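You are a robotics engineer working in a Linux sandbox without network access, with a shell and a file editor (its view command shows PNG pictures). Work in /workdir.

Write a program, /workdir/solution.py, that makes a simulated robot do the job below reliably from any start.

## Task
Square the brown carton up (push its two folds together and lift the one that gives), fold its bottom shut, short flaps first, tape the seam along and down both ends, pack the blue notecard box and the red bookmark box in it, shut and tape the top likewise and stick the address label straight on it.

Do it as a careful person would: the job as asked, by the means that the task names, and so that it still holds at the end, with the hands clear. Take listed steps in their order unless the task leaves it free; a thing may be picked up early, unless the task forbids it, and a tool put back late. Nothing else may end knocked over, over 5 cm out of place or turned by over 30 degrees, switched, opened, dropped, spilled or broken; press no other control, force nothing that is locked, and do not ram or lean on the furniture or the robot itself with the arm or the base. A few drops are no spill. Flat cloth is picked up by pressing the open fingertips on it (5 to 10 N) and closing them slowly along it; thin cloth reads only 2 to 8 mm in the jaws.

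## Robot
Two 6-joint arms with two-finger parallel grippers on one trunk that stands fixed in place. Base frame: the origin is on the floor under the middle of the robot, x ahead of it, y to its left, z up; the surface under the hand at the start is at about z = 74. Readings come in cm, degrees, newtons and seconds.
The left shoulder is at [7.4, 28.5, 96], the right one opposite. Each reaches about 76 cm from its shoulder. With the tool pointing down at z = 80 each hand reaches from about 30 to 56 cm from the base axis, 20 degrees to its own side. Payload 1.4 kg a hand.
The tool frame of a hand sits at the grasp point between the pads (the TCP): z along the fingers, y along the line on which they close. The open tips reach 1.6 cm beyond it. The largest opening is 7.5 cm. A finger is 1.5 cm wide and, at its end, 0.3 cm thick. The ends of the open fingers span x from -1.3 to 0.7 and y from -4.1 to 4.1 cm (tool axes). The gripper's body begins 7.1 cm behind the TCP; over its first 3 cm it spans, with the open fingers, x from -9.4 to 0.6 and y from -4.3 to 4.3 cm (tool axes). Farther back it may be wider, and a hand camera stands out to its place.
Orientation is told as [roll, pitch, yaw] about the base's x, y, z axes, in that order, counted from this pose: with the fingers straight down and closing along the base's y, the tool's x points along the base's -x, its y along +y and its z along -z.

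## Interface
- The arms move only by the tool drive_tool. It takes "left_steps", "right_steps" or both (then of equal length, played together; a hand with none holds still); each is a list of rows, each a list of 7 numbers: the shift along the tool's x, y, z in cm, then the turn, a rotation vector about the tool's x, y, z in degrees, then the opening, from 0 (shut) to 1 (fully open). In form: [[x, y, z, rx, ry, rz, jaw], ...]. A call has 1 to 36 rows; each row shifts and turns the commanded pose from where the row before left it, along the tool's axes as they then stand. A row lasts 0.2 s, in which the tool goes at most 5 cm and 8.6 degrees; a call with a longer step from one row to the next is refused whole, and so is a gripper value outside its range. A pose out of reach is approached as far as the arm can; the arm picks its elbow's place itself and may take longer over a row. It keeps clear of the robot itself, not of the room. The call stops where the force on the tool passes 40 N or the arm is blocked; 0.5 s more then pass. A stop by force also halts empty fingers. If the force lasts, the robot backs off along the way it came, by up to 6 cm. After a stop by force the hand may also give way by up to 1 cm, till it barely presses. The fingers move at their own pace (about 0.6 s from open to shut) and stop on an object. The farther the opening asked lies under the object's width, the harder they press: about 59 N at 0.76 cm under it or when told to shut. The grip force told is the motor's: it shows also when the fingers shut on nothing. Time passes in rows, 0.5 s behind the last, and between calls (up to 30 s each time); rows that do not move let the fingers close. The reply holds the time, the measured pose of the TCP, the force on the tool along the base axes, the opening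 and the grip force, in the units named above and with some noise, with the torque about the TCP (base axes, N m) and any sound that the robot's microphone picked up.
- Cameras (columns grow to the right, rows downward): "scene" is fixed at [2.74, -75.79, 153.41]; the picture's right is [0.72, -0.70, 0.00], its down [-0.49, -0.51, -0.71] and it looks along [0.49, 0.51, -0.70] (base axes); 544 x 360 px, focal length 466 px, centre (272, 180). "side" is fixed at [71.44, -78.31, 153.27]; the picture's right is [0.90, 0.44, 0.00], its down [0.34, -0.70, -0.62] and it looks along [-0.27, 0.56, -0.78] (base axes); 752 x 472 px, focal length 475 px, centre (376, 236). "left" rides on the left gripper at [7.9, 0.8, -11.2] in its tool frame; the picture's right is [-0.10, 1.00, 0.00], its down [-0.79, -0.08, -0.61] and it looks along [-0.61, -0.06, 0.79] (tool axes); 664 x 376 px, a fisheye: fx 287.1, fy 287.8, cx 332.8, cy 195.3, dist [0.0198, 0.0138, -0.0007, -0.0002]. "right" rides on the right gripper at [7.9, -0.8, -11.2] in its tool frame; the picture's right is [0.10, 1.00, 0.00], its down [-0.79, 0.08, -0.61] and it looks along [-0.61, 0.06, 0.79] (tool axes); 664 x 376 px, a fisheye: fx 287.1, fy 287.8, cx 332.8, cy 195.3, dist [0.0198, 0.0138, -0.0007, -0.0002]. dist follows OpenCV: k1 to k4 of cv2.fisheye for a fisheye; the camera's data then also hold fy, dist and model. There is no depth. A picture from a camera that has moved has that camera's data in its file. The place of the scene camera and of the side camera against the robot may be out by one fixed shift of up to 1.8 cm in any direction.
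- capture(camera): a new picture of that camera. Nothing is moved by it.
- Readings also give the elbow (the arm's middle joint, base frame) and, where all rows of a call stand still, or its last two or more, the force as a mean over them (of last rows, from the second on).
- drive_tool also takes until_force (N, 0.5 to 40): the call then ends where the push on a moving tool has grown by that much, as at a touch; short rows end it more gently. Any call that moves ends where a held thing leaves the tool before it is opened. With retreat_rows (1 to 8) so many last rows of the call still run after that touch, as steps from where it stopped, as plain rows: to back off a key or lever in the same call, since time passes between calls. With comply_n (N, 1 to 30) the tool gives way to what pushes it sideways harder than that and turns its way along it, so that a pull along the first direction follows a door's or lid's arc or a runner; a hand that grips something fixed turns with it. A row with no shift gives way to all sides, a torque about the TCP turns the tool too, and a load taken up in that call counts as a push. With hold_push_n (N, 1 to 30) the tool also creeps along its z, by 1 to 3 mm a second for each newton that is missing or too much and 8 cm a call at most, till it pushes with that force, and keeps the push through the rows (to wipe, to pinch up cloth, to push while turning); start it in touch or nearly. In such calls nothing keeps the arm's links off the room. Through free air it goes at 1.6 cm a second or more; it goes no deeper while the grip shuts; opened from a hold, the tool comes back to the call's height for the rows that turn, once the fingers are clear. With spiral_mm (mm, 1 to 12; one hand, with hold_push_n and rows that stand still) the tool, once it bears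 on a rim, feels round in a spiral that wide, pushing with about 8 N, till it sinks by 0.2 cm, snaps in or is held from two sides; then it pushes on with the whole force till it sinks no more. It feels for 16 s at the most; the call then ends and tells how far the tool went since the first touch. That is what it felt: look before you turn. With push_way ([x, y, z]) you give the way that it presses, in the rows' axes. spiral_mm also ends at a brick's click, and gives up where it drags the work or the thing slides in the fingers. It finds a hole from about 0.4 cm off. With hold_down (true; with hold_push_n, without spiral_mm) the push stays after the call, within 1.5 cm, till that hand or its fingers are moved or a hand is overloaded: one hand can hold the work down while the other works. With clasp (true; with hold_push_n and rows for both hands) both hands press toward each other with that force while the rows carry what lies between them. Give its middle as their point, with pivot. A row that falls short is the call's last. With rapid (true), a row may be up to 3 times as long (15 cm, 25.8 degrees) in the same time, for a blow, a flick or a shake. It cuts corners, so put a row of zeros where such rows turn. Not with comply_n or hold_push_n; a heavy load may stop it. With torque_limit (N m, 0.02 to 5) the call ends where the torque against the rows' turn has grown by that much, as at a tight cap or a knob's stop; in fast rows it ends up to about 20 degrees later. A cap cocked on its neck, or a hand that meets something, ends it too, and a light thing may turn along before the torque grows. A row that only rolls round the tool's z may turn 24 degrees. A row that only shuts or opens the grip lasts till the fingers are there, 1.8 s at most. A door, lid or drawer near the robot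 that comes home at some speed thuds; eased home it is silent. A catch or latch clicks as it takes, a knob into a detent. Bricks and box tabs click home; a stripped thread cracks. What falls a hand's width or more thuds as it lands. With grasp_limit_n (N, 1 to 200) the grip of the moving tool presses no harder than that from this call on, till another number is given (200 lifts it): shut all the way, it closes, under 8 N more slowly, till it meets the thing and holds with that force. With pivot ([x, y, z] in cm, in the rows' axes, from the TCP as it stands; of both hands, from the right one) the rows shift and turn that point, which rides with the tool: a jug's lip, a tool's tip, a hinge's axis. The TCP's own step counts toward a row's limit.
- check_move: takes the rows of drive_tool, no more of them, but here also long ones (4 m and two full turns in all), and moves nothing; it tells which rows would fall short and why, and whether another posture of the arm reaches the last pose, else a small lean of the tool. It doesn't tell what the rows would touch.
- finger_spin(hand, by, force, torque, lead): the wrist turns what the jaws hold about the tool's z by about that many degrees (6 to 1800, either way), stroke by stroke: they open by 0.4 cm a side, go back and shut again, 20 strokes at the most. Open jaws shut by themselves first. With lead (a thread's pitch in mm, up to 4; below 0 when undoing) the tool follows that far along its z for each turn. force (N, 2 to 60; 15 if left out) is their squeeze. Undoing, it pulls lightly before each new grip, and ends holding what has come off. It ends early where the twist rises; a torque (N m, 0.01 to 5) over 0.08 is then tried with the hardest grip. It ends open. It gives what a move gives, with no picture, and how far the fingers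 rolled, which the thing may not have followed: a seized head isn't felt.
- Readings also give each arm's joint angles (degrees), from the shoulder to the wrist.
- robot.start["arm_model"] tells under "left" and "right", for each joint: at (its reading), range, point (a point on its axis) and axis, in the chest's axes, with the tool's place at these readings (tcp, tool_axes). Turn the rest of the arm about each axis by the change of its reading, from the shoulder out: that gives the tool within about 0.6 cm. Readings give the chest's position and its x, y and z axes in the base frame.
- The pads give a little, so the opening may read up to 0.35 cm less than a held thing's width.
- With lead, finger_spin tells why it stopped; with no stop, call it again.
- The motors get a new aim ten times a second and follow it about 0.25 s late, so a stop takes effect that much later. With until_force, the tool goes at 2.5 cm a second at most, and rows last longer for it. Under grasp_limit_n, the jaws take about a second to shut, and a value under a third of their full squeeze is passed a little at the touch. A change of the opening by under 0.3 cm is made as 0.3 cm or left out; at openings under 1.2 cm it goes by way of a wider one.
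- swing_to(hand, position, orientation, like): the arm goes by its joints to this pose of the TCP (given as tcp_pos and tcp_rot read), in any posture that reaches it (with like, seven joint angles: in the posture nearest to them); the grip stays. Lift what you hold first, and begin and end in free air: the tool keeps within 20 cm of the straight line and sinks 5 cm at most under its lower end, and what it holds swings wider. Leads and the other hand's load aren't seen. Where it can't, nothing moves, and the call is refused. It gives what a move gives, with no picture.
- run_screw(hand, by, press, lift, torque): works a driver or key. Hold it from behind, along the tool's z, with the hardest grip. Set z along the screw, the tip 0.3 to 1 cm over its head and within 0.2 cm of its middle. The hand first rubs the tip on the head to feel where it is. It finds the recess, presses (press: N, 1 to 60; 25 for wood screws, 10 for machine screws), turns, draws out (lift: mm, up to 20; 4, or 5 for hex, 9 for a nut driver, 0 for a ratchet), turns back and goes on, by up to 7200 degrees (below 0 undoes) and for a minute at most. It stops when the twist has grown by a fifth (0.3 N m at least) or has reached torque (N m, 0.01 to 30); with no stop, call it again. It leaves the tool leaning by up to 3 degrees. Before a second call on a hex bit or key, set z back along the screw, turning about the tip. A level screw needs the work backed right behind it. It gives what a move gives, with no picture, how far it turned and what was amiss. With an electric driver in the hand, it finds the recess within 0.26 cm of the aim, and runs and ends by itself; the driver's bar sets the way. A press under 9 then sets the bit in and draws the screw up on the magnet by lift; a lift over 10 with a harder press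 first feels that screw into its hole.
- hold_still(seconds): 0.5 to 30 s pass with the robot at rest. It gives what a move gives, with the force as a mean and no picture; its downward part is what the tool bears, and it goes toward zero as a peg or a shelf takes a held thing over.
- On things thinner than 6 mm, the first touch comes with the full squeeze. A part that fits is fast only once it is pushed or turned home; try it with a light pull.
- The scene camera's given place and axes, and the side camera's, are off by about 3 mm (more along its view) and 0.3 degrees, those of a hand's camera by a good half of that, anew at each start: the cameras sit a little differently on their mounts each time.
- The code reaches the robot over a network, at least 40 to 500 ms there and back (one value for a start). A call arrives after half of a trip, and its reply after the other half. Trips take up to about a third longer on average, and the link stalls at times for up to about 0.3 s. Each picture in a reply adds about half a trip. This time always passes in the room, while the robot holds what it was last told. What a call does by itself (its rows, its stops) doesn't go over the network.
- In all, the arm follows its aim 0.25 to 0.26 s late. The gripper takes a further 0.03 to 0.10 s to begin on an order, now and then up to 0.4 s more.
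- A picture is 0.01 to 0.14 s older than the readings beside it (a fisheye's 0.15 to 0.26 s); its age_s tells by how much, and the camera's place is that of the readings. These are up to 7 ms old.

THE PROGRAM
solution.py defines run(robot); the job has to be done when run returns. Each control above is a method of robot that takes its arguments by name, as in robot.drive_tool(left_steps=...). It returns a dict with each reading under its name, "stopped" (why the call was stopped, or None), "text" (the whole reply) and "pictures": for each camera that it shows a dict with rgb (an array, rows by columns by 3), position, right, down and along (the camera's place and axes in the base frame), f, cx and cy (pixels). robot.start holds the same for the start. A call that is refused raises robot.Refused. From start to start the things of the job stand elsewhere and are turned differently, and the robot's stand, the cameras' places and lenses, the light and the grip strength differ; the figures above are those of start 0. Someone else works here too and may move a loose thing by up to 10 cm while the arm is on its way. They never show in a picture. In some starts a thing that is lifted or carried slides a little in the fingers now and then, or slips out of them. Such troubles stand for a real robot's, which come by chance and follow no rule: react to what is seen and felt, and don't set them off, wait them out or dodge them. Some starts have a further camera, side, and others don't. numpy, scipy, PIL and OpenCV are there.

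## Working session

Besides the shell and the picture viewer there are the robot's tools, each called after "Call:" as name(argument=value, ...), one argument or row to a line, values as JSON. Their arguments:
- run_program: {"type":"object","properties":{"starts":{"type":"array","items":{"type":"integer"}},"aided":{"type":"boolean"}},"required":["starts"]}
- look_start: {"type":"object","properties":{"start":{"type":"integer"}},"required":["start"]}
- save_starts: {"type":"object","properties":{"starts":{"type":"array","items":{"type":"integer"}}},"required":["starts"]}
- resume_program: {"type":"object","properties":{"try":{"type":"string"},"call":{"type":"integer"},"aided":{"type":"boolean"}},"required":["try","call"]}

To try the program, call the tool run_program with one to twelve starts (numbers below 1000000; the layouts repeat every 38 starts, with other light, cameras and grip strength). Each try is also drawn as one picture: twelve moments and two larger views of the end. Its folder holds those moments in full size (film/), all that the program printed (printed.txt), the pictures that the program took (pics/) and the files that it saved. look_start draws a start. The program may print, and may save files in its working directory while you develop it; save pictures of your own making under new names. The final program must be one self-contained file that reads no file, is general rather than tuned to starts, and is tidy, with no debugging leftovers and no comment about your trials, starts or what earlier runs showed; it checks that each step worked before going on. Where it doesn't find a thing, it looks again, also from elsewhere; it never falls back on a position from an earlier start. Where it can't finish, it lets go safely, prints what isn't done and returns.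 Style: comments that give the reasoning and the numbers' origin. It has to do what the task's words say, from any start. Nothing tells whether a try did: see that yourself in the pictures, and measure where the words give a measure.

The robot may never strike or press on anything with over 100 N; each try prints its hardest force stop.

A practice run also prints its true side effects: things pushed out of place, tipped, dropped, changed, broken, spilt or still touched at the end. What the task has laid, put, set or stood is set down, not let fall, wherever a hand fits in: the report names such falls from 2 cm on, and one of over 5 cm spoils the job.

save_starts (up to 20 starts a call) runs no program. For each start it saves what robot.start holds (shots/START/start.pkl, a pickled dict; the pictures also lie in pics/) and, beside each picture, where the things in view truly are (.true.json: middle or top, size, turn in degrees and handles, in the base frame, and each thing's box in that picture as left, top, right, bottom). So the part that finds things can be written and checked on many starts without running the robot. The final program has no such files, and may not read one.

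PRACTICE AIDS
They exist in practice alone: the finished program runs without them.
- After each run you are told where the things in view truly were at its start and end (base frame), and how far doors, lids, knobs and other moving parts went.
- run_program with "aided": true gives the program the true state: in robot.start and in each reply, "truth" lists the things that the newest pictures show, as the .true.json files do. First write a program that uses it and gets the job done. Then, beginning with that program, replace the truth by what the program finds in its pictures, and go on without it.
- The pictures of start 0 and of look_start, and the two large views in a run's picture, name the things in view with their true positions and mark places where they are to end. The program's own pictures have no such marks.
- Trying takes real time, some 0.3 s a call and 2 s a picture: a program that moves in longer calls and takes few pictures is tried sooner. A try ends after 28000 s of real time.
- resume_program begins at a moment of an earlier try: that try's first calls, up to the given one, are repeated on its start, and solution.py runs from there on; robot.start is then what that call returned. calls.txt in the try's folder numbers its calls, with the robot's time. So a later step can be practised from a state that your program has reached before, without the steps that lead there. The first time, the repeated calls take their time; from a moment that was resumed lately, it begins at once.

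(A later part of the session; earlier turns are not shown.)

```bash
cd /workdir && cat src/00_head.py src/10_arm.py
```

```text
"""Square a flat carton up, close and tape its bottom, pack it, close and tape its top, label it.

Lengths are in cm, angles in degrees, forces in N, all in the robot's base frame.
"""
import re
from dataclasses import dataclass, field, replace
from functools import partial
from itertools import combinations, islice, product

import cv2
import numpy as np
from scipy.optimize import least_squares
from scipy.spatial.transform import Rotation

X, Y, Z = np.eye(3)
HANDS = ("left", "right")
TABLE = 74.0


class Failed(Exception):
    """A step did not work; the message says what was missing."""


class Slipped(Failed):
    """What a hand carried has left its fingers."""


# ---------------------------------------------------------------- geometry

def vec(*values):
    return np.array(values if len(values) > 1 else values[0], float)


def unit(v):
    return vec(v) / np.linalg.norm(v)


def sin(degrees):
    return np.sin(np.radians(degrees))


def cos(degrees):
    return np.cos(np.radians(degrees))


def wrap(degrees, period=360):
    return (degrees + period / 2) % period - period / 2


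def heading(v):
    return np.degrees(np.arctan2(v[1], v[0]))


def level(degrees):
    """The level direction with that heading."""
    return vec(cos(degrees), sin(degrees), 0)


def turned(turn):
    """The matrix of a rotation vector given in degrees."""
    return Rotation.from_rotvec(vec(turn), degrees=True).as_matrix()


def turn_of(matrix):
    return Rotation.from_matrix(matrix).as_rotvec(degrees=True)


def axes(z, x):
    """Tool axes with z along the fingers and x as near to the given x as can be."""
    z = unit(z)
    x = unit(x - z * (z @ x))
    return np.c_[x, np.cross(z, x), z]


DOWN = np.diag([-1.0, 1.0, -1.0])


def pointing(towards, tilt, roll=0):
    """Fingers tilted from straight down towards a heading; at roll 0 the camera is behind them."""
    return turned(Z * towards) @ turned(-Y * tilt) @ DOWN @ turned(Z * roll)


@dataclass
class Box:
    centre: np.ndarray
    axes: np.ndarray
    half: np.ndarray

    def distance(self, points):
        out = np.abs((points - self.centre) @ self.axes) - self.half
        return np.linalg.norm(np.maximum(out, 0), axis=-1) + np.minimum(out.max(axis=-1), 0)

    def corners(self):
        signs = vec([(x, y, z) for x in (-1, 1) for y in (-1, 1) for z in (-1, 1)])
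        return self.centre + (signs * self.half) @ self.axes.T


def on_table(place, yaw, size):
    return Box(vec(place[0], place[1], TABLE + size[2] / 2), turned(Z * yaw), vec(size) / 2)


# ---------------------------------------------------------------- the arms

# Lengths and limits as robot.start["arm_model"] gives them. The joints are counted alike for
# both arms: heading, shoulder, elbow, wrist pitch, wrist yaw (0 = straight), roll.
UPPER_ARM, FOREARM, ELBOW_SET, WRIST_LINK = 26.4, 25.23, 13.76, 7.42
TCP_FROM_WRIST = vec(4.46, 0, 16.6)
LOWEST = vec(-140, -88, 15, -88, -88, -118)
HIGHEST = vec(140, 118, 175, 88, 88, 118)
# N cm per degree: how far the joints trail their command under a load.
STIFFNESS = vec(140, 140, 140, 18, 18, 18)
# Beyond that, gears and links give by this share more, which the readings do not show.
UNREAD_GIVE = 0.046
TIP = vec(0, 0, 1.6)
OPENING = 7.5
# The beam that carries the arms, and the mast on it.
TRUNK = (Box(vec(0, 0, 84), np.eye(3), vec(15, 45, 5)), Box(vec(-6, 0, 130), np.eye(3), vec(4, 4, 45)))


@dataclass
class Mount:
    """Where an arm's shoulder stands, how it leans, and by how much each joint's reading is off."""
    place: np.ndarray
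    turn: np.ndarray = field(default_factory=lambda: np.eye(3))
    offsets: np.ndarray = field(default_factory=lambda: np.zeros(6))


# What the robot believes of itself; its readings and commands are in these terms.
BELIEVED = {"left": Mount(vec(6, 30, 96)), "right": Mount(vec(6, -30, 96))}


def joints_for(mount, place, turn):
    wrist = (place - turn @ TCP_FROM_WRIST - mount.place) @ mount.turn
    turn = mount.turn.T @ turn
    out = level(heading(wrist))
    fingers = turn[:, 2]
    pitch = np.arctan2(fingers @ out, -fingers[2])
    reach = wrist @ out - 2 - WRIST_LINK * np.sin(pitch)
    height = wrist[2] + WRIST_LINK * np.cos(pitch)
    span = (reach ** 2 + height ** 2 - UPPER_ARM ** 2 - FOREARM ** 2) / (2 * UPPER_ARM * FOREARM)
    bend = np.arccos(np.clip(span, -1, 1))
    lean = np.arctan2(reach, height) - np.arctan2(FOREARM * np.sin(bend),
                                                  UPPER_ARM + FOREARM * np.cos(bend))
    back = -out * np.cos(pitch) - Z * np.sin(pitch)
    yaw = np.arcsin(np.clip(fingers[1] * out[0] - fingers[0] * out[1], -1, 1))
    roll = np.arctan2(turn[:, 0] @ np.cross(fingers, back), turn[:, 0] @ back)
    q = np.degrees([0, lean, bend, np.pi - pitch - lean - bend, yaw, roll])
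    return q + vec(heading(wrist), 0, ELBOW_SET, -ELBOW_SET, 0, 0) - mount.offsets


def slack(q):
    """Degrees left to the nearest joint limit; below 0 the pose is out of reach."""
    return np.minimum(q - LOWEST, HIGHEST - q).min(axis=-1)


class Posture:
    """Where the links are, for one set of joint angles or a whole array of them."""

    def __init__(self, mount, q):
        a = np.moveaxis(q + mount.offsets, -1, 0)[..., None]
        ahead, left, up = mount.turn.T
        out = ahead * cos(a[0]) + left * sin(a[0])
        side = np.cross(up, out)

        def in_plane(from_up):
            return out * sin(from_up) + up * cos(from_up)

        self.root = mount.place
        self.shoulder = mount.place + 2 * out
        self.elbow = self.shoulder + UPPER_ARM * in_plane(a[1])
        self.forearm_root = self.elbow + 6 * in_plane(a[1] + a[2] - 90)
        self.knuckle = self.elbow + FOREARM * in_plane(a[1] + a[2] - ELBOW_SET)
        link = in_plane(a[1] + a[2] + a[3])
        self.front = in_plane(a[1] + a[2] + a[3] - 90)
        self.wrist = self.knuckle + WRIST_LINK * link
        z = link * cos(a[4]) + side * sin(a[4])
        x = -self.front * cos(a[5]) - np.cross(z, self.front) * sin(a[5])
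        self.turn = np.stack([x, np.cross(z, x), z], axis=-1)
        self.place = self.wrist + self.turn @ TCP_FROM_WRIST
        self.joint_axes = (up, side, side, side, self.front, z)

    def torques(self, force, point):
        pivots = (self.root, self.shoulder, self.elbow, self.knuckle, self.wrist, self.wrist)
        return vec([axis @ np.cross(point - pivot, force) for axis, pivot in zip(self.joint_axes, pivots)])

    def sag(self):
        """How far the arm's own weight turns each joint without its reading showing it."""
        weights = ((13, (self.shoulder + self.elbow) / 2, 2), (12, (self.elbow + self.knuckle) / 2, 3),
                   (4, self.wrist, 4), (10, self.wrist + self.turn @ vec(1, 0, 5), 6))
        torque = sum(self.torques(-weight * Z, point) * (np.arange(6) < joints)
                     for weight, point, joints in weights)
        return UNREAD_GIVE * torque / STIFFNESS

    def balls(self, in_hand):
        """Centres and radii of balls that fill the arm; in_hand lists those of the tool."""
        links = [(self.shoulder + (self.elbow - self.shoulder) * k, 4.5) for k in (0.3, 0.55, 0.8, 1)]
        links += [(self.forearm_root + (self.knuckle - self.forearm_root) * k, 3.8)
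                  for k in np.linspace(0, 1, 6)]
        links += [(self.wrist + 6 * self.front, 4.3), (self.knuckle + 4 * self.front, 3)]
        held = self.place[..., None, :] + in_hand[:, :3] @ np.swapaxes(self.turn, -1, -2)
        centres = np.concatenate([np.stack([c for c, _ in links], axis=-2), held], axis=-2)
        return centres, np.r_[[r for _, r in links], in_hand[:, 3]]


def hand_balls(jaw):
    """The gripper as balls (x, y, z, radius in the tool frame): wedge fingers, body, camera."""
    gap = jaw * OPENING / 2
    balls = [(-4.46, 0, z, 3.2) for z in (-11, -14, -17)]
    balls += [(2, 0, -12.5, 1), (4.5, 0, -12.5, 1), (8.3, 0, -12.6, 2.1)]
    balls += [(x, y, -8.6, 1.9) for x in (-7.9, -4.4, -0.9) for y in (-2.8, 2.8)]
    for s in (-1, 1):
        balls += [(-0.2, s * (gap + 0.15), 0.9, 0.7), (-0.6, s * (gap + 0.3), -0.8, 1.1)]
        balls += [(x, s * (0.8 * gap + 0.5), -3, 1.3) for x in (-0.6, -2.6)]
        balls += [(x, s * (0.6 * gap + 0.9), -5.6, 1.5) for x in (-0.8, -4.4)]
    return vec(balls)


# So many of an arm's balls come before those of the fingers.
ABOVE_FINGERS = 24


def gap_to(balls, boxes):
    centres, radii = balls
    # The first two balls, next to the shoulder, always lie close to the trunk.
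    gaps = [(box.distance(centres[..., 2:, :]) - radii[2:]).min(axis=-1) for box in TRUNK]
    return np.min(gaps + [(box.distance(centres) - radii).min(axis=-1) for box in boxes], axis=0)


def gap_between(first, second):
    apart = np.linalg.norm(first[0][..., None, :] - second[0][..., None, :, :], axis=-1)
    return (apart - first[1][:, None] - second[1]).min(axis=(-1, -2))


def other_than(hand):
    return HANDS[hand == "left"]


@dataclass
class Aim:
    """A pose for the TCP, the jaws' opening, and a force to exert through a point in the tool's frame."""
    place: np.ndarray
    turn: np.ndarray
    jaw: float = None
    force: np.ndarray = field(default_factory=lambda: np.zeros(3))
    contact: np.ndarray = field(default_factory=TIP.copy)

    def shifted(self, by):
        return replace(self, place=self.place + by)

    def backed(self, by):
        return Aim(self.place - by * self.turn[:, 2], self.turn, self.jaw)

    def towards(self, other, k):
        return Aim(self.place + k * (other.place - self.place),
                   self.turn @ turned(k * turn_of(self.turn.T @ other.turn)),
                   other.jaw, self.force + k * (other.force - self.force), other.contact)

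    @property
    def tip(self):
        return self.place + self.turn @ TIP


def tips_at(point, turn, jaw=None, force=(0, 0, 0)):
    return Aim(point - turn @ TIP, turn, jaw, vec(force))


@dataclass
class Load:
    """What a hand carries, in its tool frame."""
    weight: float = 0.0
    centre: np.ndarray = field(default_factory=lambda: np.zeros(3))
    balls: np.ndarray = field(default_factory=lambda: np.zeros((0, 4)))


class Arms:
    """Moves the arms to absolute poses, allowing for their softness and keeping clear of things."""

    def __init__(self, robot):
        self.robot = robot
        self.reply = robot.start
        self.mount = dict(BELIEVED)
        self.load = {hand: Load() for hand in HANDS}
        self.command = {hand: self.reading(hand) for hand in HANDS}
        self.aim = {hand: self.measured(hand) for hand in HANDS}
        self.random = np.random.default_rng(0)
        self.heard = ""

    def reading(self, hand):
        turn = Rotation.from_euler("xyz", self.reply[hand + "_tcp_rot"], degrees=True).as_matrix()
        return Aim(vec(self.reply[hand + "_tcp_pos"]), turn @ DOWN, min(1.0, self.width(hand) / OPENING))

    def bent_joints(self, hand, reading):
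        """The joint angles behind a reading, with what they give unseen under weight and load."""
        q, commanded = (joints_for(BELIEVED[hand], a.place, a.turn) for a in (reading, self.command[hand]))
        return q + Posture(BELIEVED[hand], q).sag() + UNREAD_GIVE * (q - commanded)

    def measured(self, hand):
        """Where the tool truly is."""
        reading = self.reading(hand)
        posture = Posture(self.mount[hand], self.bent_joints(hand, reading))
        return Aim(posture.place, posture.turn, reading.jaw)

    def width(self, hand):
        return max(0.0, self.reply[hand + "_grip_width"])

    def joints(self, hand, aim=None):
        aim = aim or self.aim[hand]
        return joints_for(self.mount[hand], aim.place, aim.turn)

    def command_for(self, hand, aim):
        """The joints are springs: to exert a force, command them that far beyond the pose."""
        q = self.joints(hand, aim)
        if slack(q) < -1:
            raise Failed(f"the {hand} hand cannot reach {aim.place.round()}")
        posture, load = Posture(self.mount[hand], q), self.load[hand]
        torque = posture.torques(aim.force, aim.place + aim.turn @ aim.contact)
        torque += posture.torques(load.weight * Z, aim.place + aim.turn @ load.centre)
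        q = q - posture.sag() + (1 + UNREAD_GIVE) * torque / STIFFNESS
        posture = Posture(BELIEVED[hand], np.clip(q, LOWEST + 1.5, HIGHEST - 1.5))
        return Aim(posture.place, posture.turn, aim.jaw)

    def move(self, step=2.0, turn=6.0, options=None, **ways):
        """Run through lists of aims, one list a hand, together; False if the robot stopped early."""
        ways = {hand: way if isinstance(way, list) else [way] for hand, way in ways.items()}
        rows = {hand: [] for hand in ways}
        last = {hand: (self.aim[hand], self.command[hand]) for hand in ways}
        for aims in zip(*ways.values()):
            new, count = {}, 1
            for hand, aim in zip(ways, aims):
                aim = replace(aim, jaw=last[hand][0].jaw) if aim.jaw is None else aim
                new[hand] = (aim, self.command_for(hand, aim))
                before, after = last[hand][1], new[hand][1]
                count = max(count, np.linalg.norm(after.place - before.place) / step,
                            np.linalg.norm(turn_of(before.turn.T @ after.turn)) / turn)
            count = int(np.ceil(count - 1e-6))
            for hand in ways:
                rows[hand] += [tuple(a.towards(b, k / count) for a, b in zip(last[hand], new[hand]))
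                               for k in range(1, count + 1)]
            last = new
        for first in range(0, len(rows[hand]), 36):
            pressing = {other: aim for other, aim in self.aim.items() if other not in ways and aim.force.any()}
            if self.send({hand: r[first:first + 36] for hand, r in rows.items()}, options or {}):
                continue
            stop = self.reply["stopped"] or ""
            if "left the tool" not in stop:
                return False
            if any(self.load[hand].weight for hand in ways if hand in stop or len(ways) == 1):
                raise Slipped(stop)
            # The robot also says so when card that lay between open fingers moves away.
            row = re.search(r"row (\d+)", stop)
            done = min(first + (int(row[1]) if row else 36), len(rows[hand]) - 1)
            ways = {hand: [aim for aim, _ in r[done:]] for hand, r in rows.items()}
            return self.move(step, turn, options, **ways, **{h: [aim] * len(ways[hand]) for h, aim in pressing.items()})
        return True

    def send(self, rows, options):
        steps = {}
        for hand, pairs in rows.items():
            steps[hand + "_steps"] = []
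            for aim, command in pairs:
                before = self.command[hand]
                row = [*((command.place - before.place) @ before.turn),
                       *turn_of(before.turn.T @ command.turn), command.jaw]
                steps[hand + "_steps"].append([float(v) for v in row])
                self.aim[hand], self.command[hand] = aim, command
        self.reply = self.robot.drive_tool(**steps, **options)
        self.heard += str(self.reply.get("heard") or "")
        stopped = self.reply["stopped"] or any("out of reach" in key for key in self.reply)
        if stopped:
            # After a stop the robot counts its rows from where the tools stand.
            for hand in HANDS if self.reply["stopped"] else rows:
                self.command[hand] = replace(self.reading(hand), jaw=self.aim[hand].jaw)
                self.aim[hand] = replace(self.measured(hand), jaw=self.aim[hand].jaw)
        return not stopped

    def grip(self, hand, jaw, **options):
        """Open or shut the jaws and return what they then hold."""
        self.move(options=options, **{hand: replace(self.aim[hand], jaw=jaw)})
        return self.width(hand)

    def balls(self, hand, q, jaw=None, load=None):
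        in_hand = hand_balls(self.aim[hand].jaw if jaw is None else jaw)
        return Posture(self.mount[hand], q).balls(np.r_[in_hand, (load or self.load[hand]).balls])

    def clearance(self, hand, q, boxes, jaw=None):
        """The least gap between that arm, at joint angles q, and the boxes, the trunk and its twin."""
        balls, other = self.balls(hand, q, jaw), other_than(hand)
        return np.minimum(gap_to(balls, boxes), gap_between(balls, self.balls(other, self.joints(other))))

    def ease(self, boxes, touched=(), loads=None, **ways):
        """The room in cm that the ways would leave; 4 degrees of a joint or 0.5 cm of reach count as 1.

        The fingers and their load may meet the touched boxes, and the hand come 2 cm closer to them.
        """
        room, balls = np.inf, []
        for hand, way in ways.items():
            way = way if isinstance(way, list) else [way]
            q = vec([self.joints(hand, aim) for aim in way])
            unreached = (UPPER_ARM + FOREARM) * (1 - cos((q[:, 2].min() - ELBOW_SET) / 2))
            room = min(room, slack(q).min() / 4, 2 * unreached)
            if room < 0:
                return room - 5
            centres, radii = self.balls(hand, q, max(aim.jaw or 0 for aim in way), (loads or {}).get(hand))
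            balls.append((centres, radii))
            room = min(room, gap_to(balls[-1], boxes).min(),
                       gap_to((centres[:, :ABOVE_FINGERS], radii[:ABOVE_FINGERS] - 2), touched).min())
        return min(room, gap_between(*balls).min()) if len(balls) == 2 else room

    def route(self, hand, goal, boxes, jaw, margin):
        """Joint-space corners of a short way to the goal that keeps the margin, or None."""
        start = self.joints(hand)
        lever = vec(1, 1, 0.8, 0.5, 0.45, 0.3)
        ends = [(q, self.clearance(hand, q, boxes, jaw) - 0.3) for q in (start, goal)]

        def length(a, b):
            return np.linalg.norm((a - b) * lever, axis=-1)

        def free(a, b):
            q = np.linspace(a, b, int(length(a, b) / 2.5) + 2)
            # Close to its ends the way may be as tight as they are.
            need = np.min([gap + 0.12 * length(q, end) for end, gap in ends], axis=0)
            return (self.clearance(hand, q, boxes, jaw) >= np.minimum(need, margin)).all()

        if free(start, goal):
            return [start, goal]
        for spread in (15, 30, 45):
            mix = self.random.uniform(-0.1, 1.1, (400, 1))
            via = start + mix * (goal - start) + self.random.normal(0, spread, (400, 6))
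            via = via[slack(via) > 6]
            via = via[self.clearance(hand, via, boxes, jaw) > margin]
            via = via[np.argsort(length(via, start) + length(via, goal))][:70]
            near, far = [], []
            for q in via:
                from_start, to_goal = free(start, q), free(q, goal)
                if from_start and to_goal:
                    return [start, q, goal]
                near += [q] * bool(from_start)
                far += [q] * bool(to_goal)
            pairs = sorted(((a, b) for a in near for b in far),
                           key=lambda p: length(start, p[0]) + length(*p) + length(p[1], goal))
            for a, b in pairs[:80]:
                if free(a, b):
                    return [start, a, b, goal]
        return None

    def travel(self, hand, aim, boxes):
        """Go through free air to the aim."""
        goal = self.joints(hand, aim)
        if slack(goal) < 0:
            raise Failed(f"the {hand} hand cannot reach {aim.place.round()}")
        jaw = self.aim[hand].jaw if aim.jaw is None else aim.jaw
        widest = max(jaw, self.aim[hand].jaw)
        for _ in range(3):
            # The tool cuts corners and trails its command by up to 2 cm in a quick move.
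            corners = self.route(hand, goal, boxes, widest, 3) or self.route(hand, goal, boxes, widest, 1)
            if corners is None:
                break
            way = []
            for a, b in zip(corners, corners[1:]):
                posture = Posture(self.mount[hand], np.linspace(a, b, int(np.abs(a - b).max() / 4) + 2)[1:])
                way += [Aim(p, t, jaw) for p, t in zip(posture.place, posture.turn)]
            if self.move(step=4.5, turn=8.4, **{hand: way}):
                return
        raise Failed(f"the {hand} hand finds no free way to {aim.place.round()}")
```

```bash
cd /workdir && cat src/40_room.py src/50_carry.py
```

```text
# ---------------------------------------------------------------- the workplace

def table_top(views):
    """The table as a box: only at its height do all pictures show the same mottling."""
    patterns, bare = vec([mottling(view) for view in views]).swapaxes(0, 1)
    squares = (patterns ** 2).sum(axis=0)
    shared, whole = (cv2.blur(a, (7, 7)) for a in (patterns.sum(axis=0) ** 2 - squares,
                                                   squares * (bare.sum(axis=0) - 1)))
    alike = shared > 0.6 * whole + 1e-4
    rows, columns = (np.flatnonzero(alike.sum(axis=k) > 12 * PER_CM) for k in (1, 0))
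    low, high = PLAN[rows[0], columns[0]] - 10 * Z, PLAN[rows[-1], columns[-1]]
    return Box((low + high) / 2, np.eye(3), (high - low) / 2)


def leaflet_at(foot):
    """The sheet rises 26.5 cm over 19.3 cm; the wedge under it is taken to be full."""
    turn = turned(Z * wrap(foot.yaw, 180)) @ turned(Y * -54)
    sheet = brick("leaflet", None, (33, 43, 12))
    return replace(sheet, place=foot.place + turn @ vec(15.5, 0, -6), turn=turn)


def feeder_under(label):
    """The label sticks out of its feeder towards the robot."""
    yaw = wrap(label.yaw + 90, 180)
    return FEEDER.slid((*(label.place + 3.5 * level(yaw))[:2], yaw))


def roomiest(candidates, rate, ample=2.0):
    """The first candidate that leaves ample room, or else the one that leaves the most, and that room."""
    best, most = None, -np.inf
    for candidate in candidates:
        room = rate(candidate)
        if room > most:
            best, most = candidate, room
        if room >= ample:
            break
    return best, most


def choose(what, candidates, rate, ample=2.0):
    best, room = roomiest(candidates, rate, ample)
    # The balls and boxes are a little larger than what they stand for.
    check(room > -1, f"there is no room to {what}")
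    return best


def check(condition, complaint):
    if not condition:
        raise Failed(complaint)


def apart(first, second):
    """The gap between two boxes along the axis that parts them best; below 0 they overlap."""
    ways = np.c_[first.axes, second.axes].T
    reach = sum(np.abs(ways @ box.axes) @ box.half for box in (first, second))
    return (np.abs(ways @ (first.centre - second.centre)) - reach).max()


# Out of the other arm's way, with the hand high beside the trunk.
REST = vec(-50, -20, 125, 75, 0, 0)
# In the tool's frame: the middle of the part of the picture that the fingers leave free.
GAZE = unit((-0.25, 0, 0.97))


class Work:
    """The robot with all that it has found out about the table and the things on it."""

    def __init__(self, robot):
        self.robot = robot
        self.arms = Arms(robot)
        self.eyes = Eyes(robot, self.arms)
        self.table = None
        self.things = {}
        # Each thing's place when first taken, and the grip on the gun.
        self.homes, self.gun_grip = {}, None

    @property
    def carton(self):
        return self.things["carton"]

    @property
    def edge(self):
        return self.table.centre[0] - self.table.half[0]

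    def note(self, thing):
        self.things[thing.name] = thing
        return thing

    def boxes(self, *without):
        """What the arms keep clear of. A wall may stand behind the table and at its right end."""
        if self.table is None:
            # Until it has been seen: anything up to 9 cm tall on the table, 32 cm out of reach.
            return [on_table((60, 0), 0, (84, 240, 9)), on_table((85, 0), 0, (36, 240, 32))]
        walls = [Box(self.table.centre + way * (self.table.half + 22), np.eye(3), 200 - 180 * np.abs(way))
                 for way in (X, -Y)]
        things = [thing.box() for name, thing in self.things.items() if name not in without]
        return walls + things + [self.table] * ("table" not in without)

    def ease(self, *touched, loads=None, without=(), **ways):
        """The room that the ways leave; the fingers may meet the table and the things given."""
        boxes = self.boxes("table", *without, *(thing.name for thing in touched))
        return self.arms.ease(boxes, [self.table, *(thing.box() for thing in touched)], loads, **ways)

    def gap_round(self, thing, *without):
        """The gap that the thing would keep from the others."""
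        box = thing.box()
        return min(apart(box, other) for other in self.boxes("table", thing.name, *without))

    def over_table(self, points):
        """How far the points lie inside the table's outline."""
        return (self.table.half - np.abs(vec(points) - self.table.centre))[..., :2].min()

    def travel(self, *without, **aims):
        """Bring the hands to their aims, one after the other, clearing the way where needed."""
        def gap(hand):
            return self.arms.clearance(hand, self.arms.joints(hand, aims[hand]), [], aims[hand].jaw)

        for hand in sorted(aims, key=gap, reverse=True):
            other = other_than(hand)
            arrived = other in aims and np.allclose(self.arms.aim[other].place, aims[other].place, atol=0.1)
            if gap(hand) < 4 and not arrived and not self.arms.aim[other].force.any():
                self.rest(other)
            self.arms.travel(hand, aims[hand], self.boxes(*without))

    def rest(self, *hands):
        for hand in hands:
            posture = Posture(self.arms.mount[hand], REST * MIRROR[hand])
            self.arms.travel(hand, Aim(posture.place, posture.turn), self.boxes())

    def picture(self, *cameras):
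        # A hand's picture is up to 0.26 s old, so the arms have to be at rest before it.
        self.arms.reply = self.robot.hold_still(seconds=0.5)
        return [self.eyes.take(camera) for camera in cameras]

    def outlooks(self, hand, point, distance):
        """Poses from which the hand's camera sees the point, those near the present one first."""
        camera, aims = self.eyes.seat[hand][0], []
        for towards, tilt, roll in product(range(-90, 91, 30), (20, 40), (0, -50, 50)):
            turn = pointing(towards + (-30 if hand == "left" else 30), tilt, roll) @ axes(GAZE, X).T
            aims.append(Aim(point - turn @ (distance * GAZE + camera), turn))
        now = self.arms.joints(hand)
        return sorted(aims, key=lambda aim: np.linalg.norm(self.arms.joints(hand, aim) - now))

    def look_at(self, hand, point, distance):
        """Take the hand to where its camera has a free view of the point, and take a picture."""
        other = other_than(hand)
        twin, radii = self.arms.balls(other, self.arms.joints(other))

        def rate(aim):
            line = np.linspace(aim.place + aim.turn @ self.eyes.seat[hand][0], point, 8)[:6]
            free = (np.linalg.norm(line[:, None] - twin, axis=-1) - radii).min() - 3
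            return min(free, self.arms.ease(self.boxes(), **{hand: aim, other: self.arms.aim[other]}))

        self.travel(**{hand: choose("look", self.outlooks(hand, point, distance), rate, ample=4)})
        return self.picture(hand)

    def sights(self, thing, views):
        """The best few sights of the thing, where it is thought to be."""
        box = thing.box()
        others = [other for name, other in self.things.items()
                  if name != thing.name and (thing.name, name) != (LABEL.name, FEEDER.name)]
        sights = [Sight(view, box.centre, np.linalg.norm(box.half) + 3, thing.material, self.table, others)
                  for view in views if (box.centre - view.place) @ view.turn[:, 2] > 0]
        parts = thing.parts()
        return sorted(sights, key=lambda s: -s.weight * np.abs(s.votes * s.cover(parts)).sum())[:5]

    def fit(self, thing, views, shape=None, spread=(1, 1, 5)):
        """The thing as the pictures show it, or None if it is not about where it was thought."""
        sights = self.sights(thing, views)
        thing = best_fit(sights, shape or thing.slid, vec(spread))
        match, seen = agreement(sights, thing.parts())
        return thing if match > 0.4 and seen > 0.15 else None

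    def search(self, thing, views):
        """Look for the thing all over the table."""
        others = [other for name, other in self.things.items() if name not in (thing.name, FEEDER.name)]
        return self.fit(search_plan(views, thing, self.table, others), views)

    def sweep(self, postures=SURVEY):
        """Pictures of the whole table from both hands and the fixed cameras."""
        views = []
        for hand in HANDS:
            self.rest(other_than(hand))
            for q in postures * MIRROR[hand]:
                if self.table is None or self.arms.clearance(hand, q, self.boxes()) > 3:
                    posture = Posture(self.arms.mount[hand], q)
                    self.arms.travel(hand, Aim(posture.place, posture.turn, 0), self.boxes())
                    views += self.picture(hand)
        self.rest(hand)
        return views + self.picture(*self.eyes.fixed)

    def inspect(self, spread, hands=HANDS):
        """Look at the carton and fit its place, turn, corner angle and, given more spreads, upper flaps."""
        views = [view for hand in hands for view in self.look_at(hand, self.carton.box().centre, 38)]
        found = self.fit(self.carton, views + self.picture(*self.eyes.fixed), self.carton.bent, spread)
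        check(found, "the carton is not as it should be")
        return self.note(found)

    def find(self, thing, views):
        """The thing where it now is: near its known place, else anywhere in these or new pictures."""
        found = self.fit(thing, views) or self.search(thing, self.sweep())
        check(found, f"the {thing.name} is not to be seen")
        return self.note(found)


def survey(work):
    """Calibrate the arms and cameras, and find the table and all things on it."""
    views = work.sweep()
    matches, error = calibrate(work.eyes, views)
    # A good fit has over a thousand matches that agree to about 0.03 of a pixel's angle times 100.
    check(matches > 300 and error < 0.1, "the arms could not be calibrated on the table's pattern")
    for hand in HANDS:
        work.arms.aim[hand] = work.arms.measured(hand)
    work.table = table_top(views)
    work.things = {}
    foot = work.search(LEAFLET_FOOT, views)
    if foot:
        work.note(leaflet_at(foot))
    for thing in (GUN, *GOODS, LABEL, lying_carton((0, 0), 0, FLAT)):
        found = work.search(thing, views) or work.search(thing, work.sweep())
        check(found, f"the {thing.name} is not to be seen")
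        work.note(found)
    work.note(feeder_under(work.things[LABEL.name]))
    # End for end the flat carton has the same outline but for the slits between its flaps.
    sights = work.sights(work.carton, views)
    work.note(max((best_fit(sights, work.carton.slid((0, 0, turn)).slid, vec(0.5, 0.5, 2)) for turn in (0, 180)),
                  key=lambda carton: sum(sight.score(carton.parts()) for sight in sights)))


# ---------------------------------------------------------------- picking and placing

@dataclass
class Grip:
    """The TCP's pose in a thing's own frame, with the jaws' opening before and width after."""
    place: np.ndarray
    turn: np.ndarray
    opening: float
    width: float

    def aim(self, thing, jaw=0, force=(0, 0, 0), contact=(0, 0, 0)):
        return Aim(thing.place + thing.turn @ self.place, thing.turn @ self.turn, jaw, vec(force),
                   (vec(contact) - self.place) @ self.turn)

    def held(self, thing, tool):
        turn = tool.turn @ self.turn.T
        return replace(thing, place=tool.place - turn @ self.place, turn=turn)

    def load(self, thing):
        if thing.name == GUN.name:
            weight, centre, balls = GUN_WEIGHT, vec(3.25, 0, 0), GUN_BALLS
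        else:
            x, y, radius = thing.size / 2 - (1, 1, 0)
            weight, centre, balls = 0.6, np.zeros(3), vec(list(product((-x, x), (-y, 0, y), [0], [radius])))
        return Load(weight, (centre - self.place) @ self.turn,
                    np.c_[(balls[:, :3] - self.place) @ self.turn, balls[:, 3]])


def handle_grip(camera_side, tilt):
    """On the gun's handle just behind the roll, the fingers leaning towards the roll."""
    return Grip(vec(-6, -1.7, -0.2), axes(vec(sin(tilt), 0, -cos(tilt)), camera_side * X), 0.7, 2.2)


# The wrist cannot roll far enough to take the gun for taping from where it lies, so the gun is
# first turned with the hand the other way round.
CARRYING, TAPING = handle_grip(-1, 20), handle_grip(1, 15)
GUN_WEIGHT = 4.3
GUN_BALLS = vec([(x, -1.7, 0, 1.8) for x in (-13.7, -10.7, -7.7, -4.7)]
                + [(3.75 + 3 * cos(a), 0.85 + 3 * sin(a), z, 2.4) for a in range(0, 360, 60) for z in (-0.8, 0.8)]
                + [(13.3, -4.1, -1, 2.2), (13.3, -4.1, 1, 2.2), (10.3, -3.6, 0, 2.5), (-1.7, -2.6, 0, 2.5)])


def box_grips(thing, tilts=(0, 15, 30)):
    """From above across the width, the fingertips 1.6 cm down its sides."""
    width, _, height = thing.size
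    return [Grip(Z * height / 2, pointing(towards, tilt), (width + 1.9) / OPENING, width)
            for tilt in tilts for towards in (90, -90)]


def ease_of_grip(work, hand, thing, grip):
    aim = grip.aim(thing, grip.opening)
    # Fingers may pass close by a neighbour; 1.5 cm more keeps that from ruling the choice.
    return min(work.ease(thing, **{hand: [aim, aim.shifted(9 * Z)]}) + 1.5,
               work.ease(*{**work.things, thing.name: thing}.values(), **{hand: [aim, aim.shifted(9 * Z)]}))


def pick(work, hand, name, plan):
    """Grip the thing as plan(thing) says. Returns the grip, with the thing not yet lifted."""
    arms = work.arms
    for _ in range(3):
        thing = work.things[name]
        grip = plan(thing)
        over = grip.aim(thing, grip.opening).shifted(10 * Z)
        # Held as for taping, the camera would be past the roll, which it has to see.
        work.travel(**{hand: over.shifted(5 * thing.turn[:, 0] * (grip is TAPING))})
        found = work.find(thing, work.picture(hand, *work.eyes.fixed))
        if np.linalg.norm(found.place - thing.place) < 2 and abs(wrap(found.yaw - thing.yaw)) < 12 \
                and np.linalg.norm(arms.aim[hand].place - over.place) < 6:
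            break
    else:
        raise Failed(f"the {name} does not stay where it was seen")
    work.homes.setdefault(name, found)
    aim = grip.aim(found, grip.opening)
    arms.move(**{hand: aim.shifted(5 * Z)})
    arms.move(step=1.5, **{hand: aim})
    # The small boxes are light card: 14 N carries them and leaves them whole.
    width = arms.grip(hand, 0, grasp_limit_n=200 if name == GUN.name else 14)
    check(abs(width - grip.width) < 0.7, f"the {hand} hand has missed the {name}")
    arms.load[hand] = grip.load(found)
    return grip


def seated(work, hand, thing, grip):
    """The grip as the cameras now show it: a thing may have slid or turned between the pads."""
    arms = work.arms
    arms.load[hand] = replace(arms.load[hand], balls=Load().balls)
    views, tool = work.picture(*HANDS, *work.eyes.fixed), arms.measured(hand)

    def slid(change):
        return grip.held(thing, Aim(tool.place + tool.turn @ (change * (1, 0, 1)), tool.turn @ turned(change * Y)))

    found = work.fit(grip.held(thing, tool), views, slid, (0.5, 4, 0.5))
    if found:
        grip = replace(grip, place=(tool.place - found.place) @ found.turn, turn=found.turn.T @ tool.turn)
    arms.load[hand] = grip.load(thing)
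    return grip


def put(work, hand, thing, grip, opening=None):
    """Lower the thing from above its place and let go."""
    arms = work.arms
    arms.move(step=1, **{hand: grip.aim(thing).shifted(-0.1 * Z)})
    check(abs(arms.width(hand) - grip.width) < 0.7, f"the {thing.name} is no longer in the {hand} hand")
    arms.load[hand] = Load()
    arms.move(**{hand: grip.aim(thing)})
    arms.grip(hand, opening or grip.opening, grasp_limit_n=200)
    arms.move(**{hand: arms.aim[hand].shifted(9 * Z)})
    work.note(thing)


def carry(work, hand, name, aim):
    """Go straight if that is free, since a thing that slips then falls least far."""
    way = [work.arms.aim[hand].towards(aim, k) for k in np.linspace(0, 1, 12)]
    other = other_than(hand)
    if work.arms.ease(work.boxes(name), **{hand: way, other: work.arms.aim[other]}) > 0.8:
        work.arms.move(step=2.5, **{hand: way})
    else:
        work.travel(name, **{hand: aim})


def shift(work, hand, name, places, grips, lift):
    """Take the thing to the first of the places that suits, keeping it low over the table."""
    def plan(thing):
        nonlocal goal
        usable = [(grip, ease_of_grip(work, hand, thing, grip)) for grip in grips]
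        goal, (grip, _) = choose(f"move the {name}", product(places, usable),
                                 lambda c: c[1][1] if c[1][1] < 0 else
                                 min(c[1][1], ease_of_grip(work, hand, c[0], c[1][0])))
        return grip

    goal = None
    grip = pick(work, hand, name, plan)
    thing = work.things[name]
    work.arms.move(step=1, **{hand: grip.aim(thing).shifted(lift * Z)})
    carry(work, hand, name, grip.aim(goal).shifted(lift * Z))
    put(work, hand, goal, grip)


def laid(thing, x, y, yaw):
    return thing.slid((x - thing.place[0], y - thing.place[1], yaw - thing.yaw))


def turn_gun(work):
    """Lay the gun to the right of the work, turned so that it can be taken for taping."""
    gun = work.things[GUN.name]
    places = [laid(gun, work.edge + x, y, yaw)
              for y, yaw, x in product(range(-61, -45, 3), (30, 38, 46), (15, 12, 18))]
    places = [place for place in places
              if work.gap_round(place, "carton") > 2 and ease_of_grip(work, "right", place, TAPING) > 2.5]
    shift(work, "right", GUN.name, places, [CARRYING], lift=4)


def return_gun(work):
    shift(work, "right", GUN.name, [work.homes[GUN.name]], [CARRYING], lift=4)


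def clear_goods(work):
    """Move each box, where needed, to the left of the work and within easy reach of the left hand."""
    def handy(thing):
        return (thing.box().corners()[:, 1].min() > 11 and
                max(ease_of_grip(work, "left", thing, grip) for grip in box_grips(thing, [0])) > 2)

    # The one farther left goes first, as it may be in the other's way.
    for thing in sorted((work.things[good.name] for good in GOODS), key=lambda thing: -thing.place[1]):
        if not handy(thing):
            spots = sorted(product(work.edge + np.arange(6, 26, 3), range(16, 40, 3), (90, 45, 0, 135)),
                           key=lambda spot: np.linalg.norm(spot[:2] - thing.place[:2]))
            places = (laid(thing, x, y, thing.yaw + wrap(yaw - thing.yaw, 180)) for x, y, yaw in spots)
            places = [place for place in places if work.over_table(place.box().corners()) > 1.5
                      and work.gap_round(place) > 3]
            shift(work, "left", thing.name, list(islice(filter(handy, places), 12)), box_grips(thing), lift=4.5)
```

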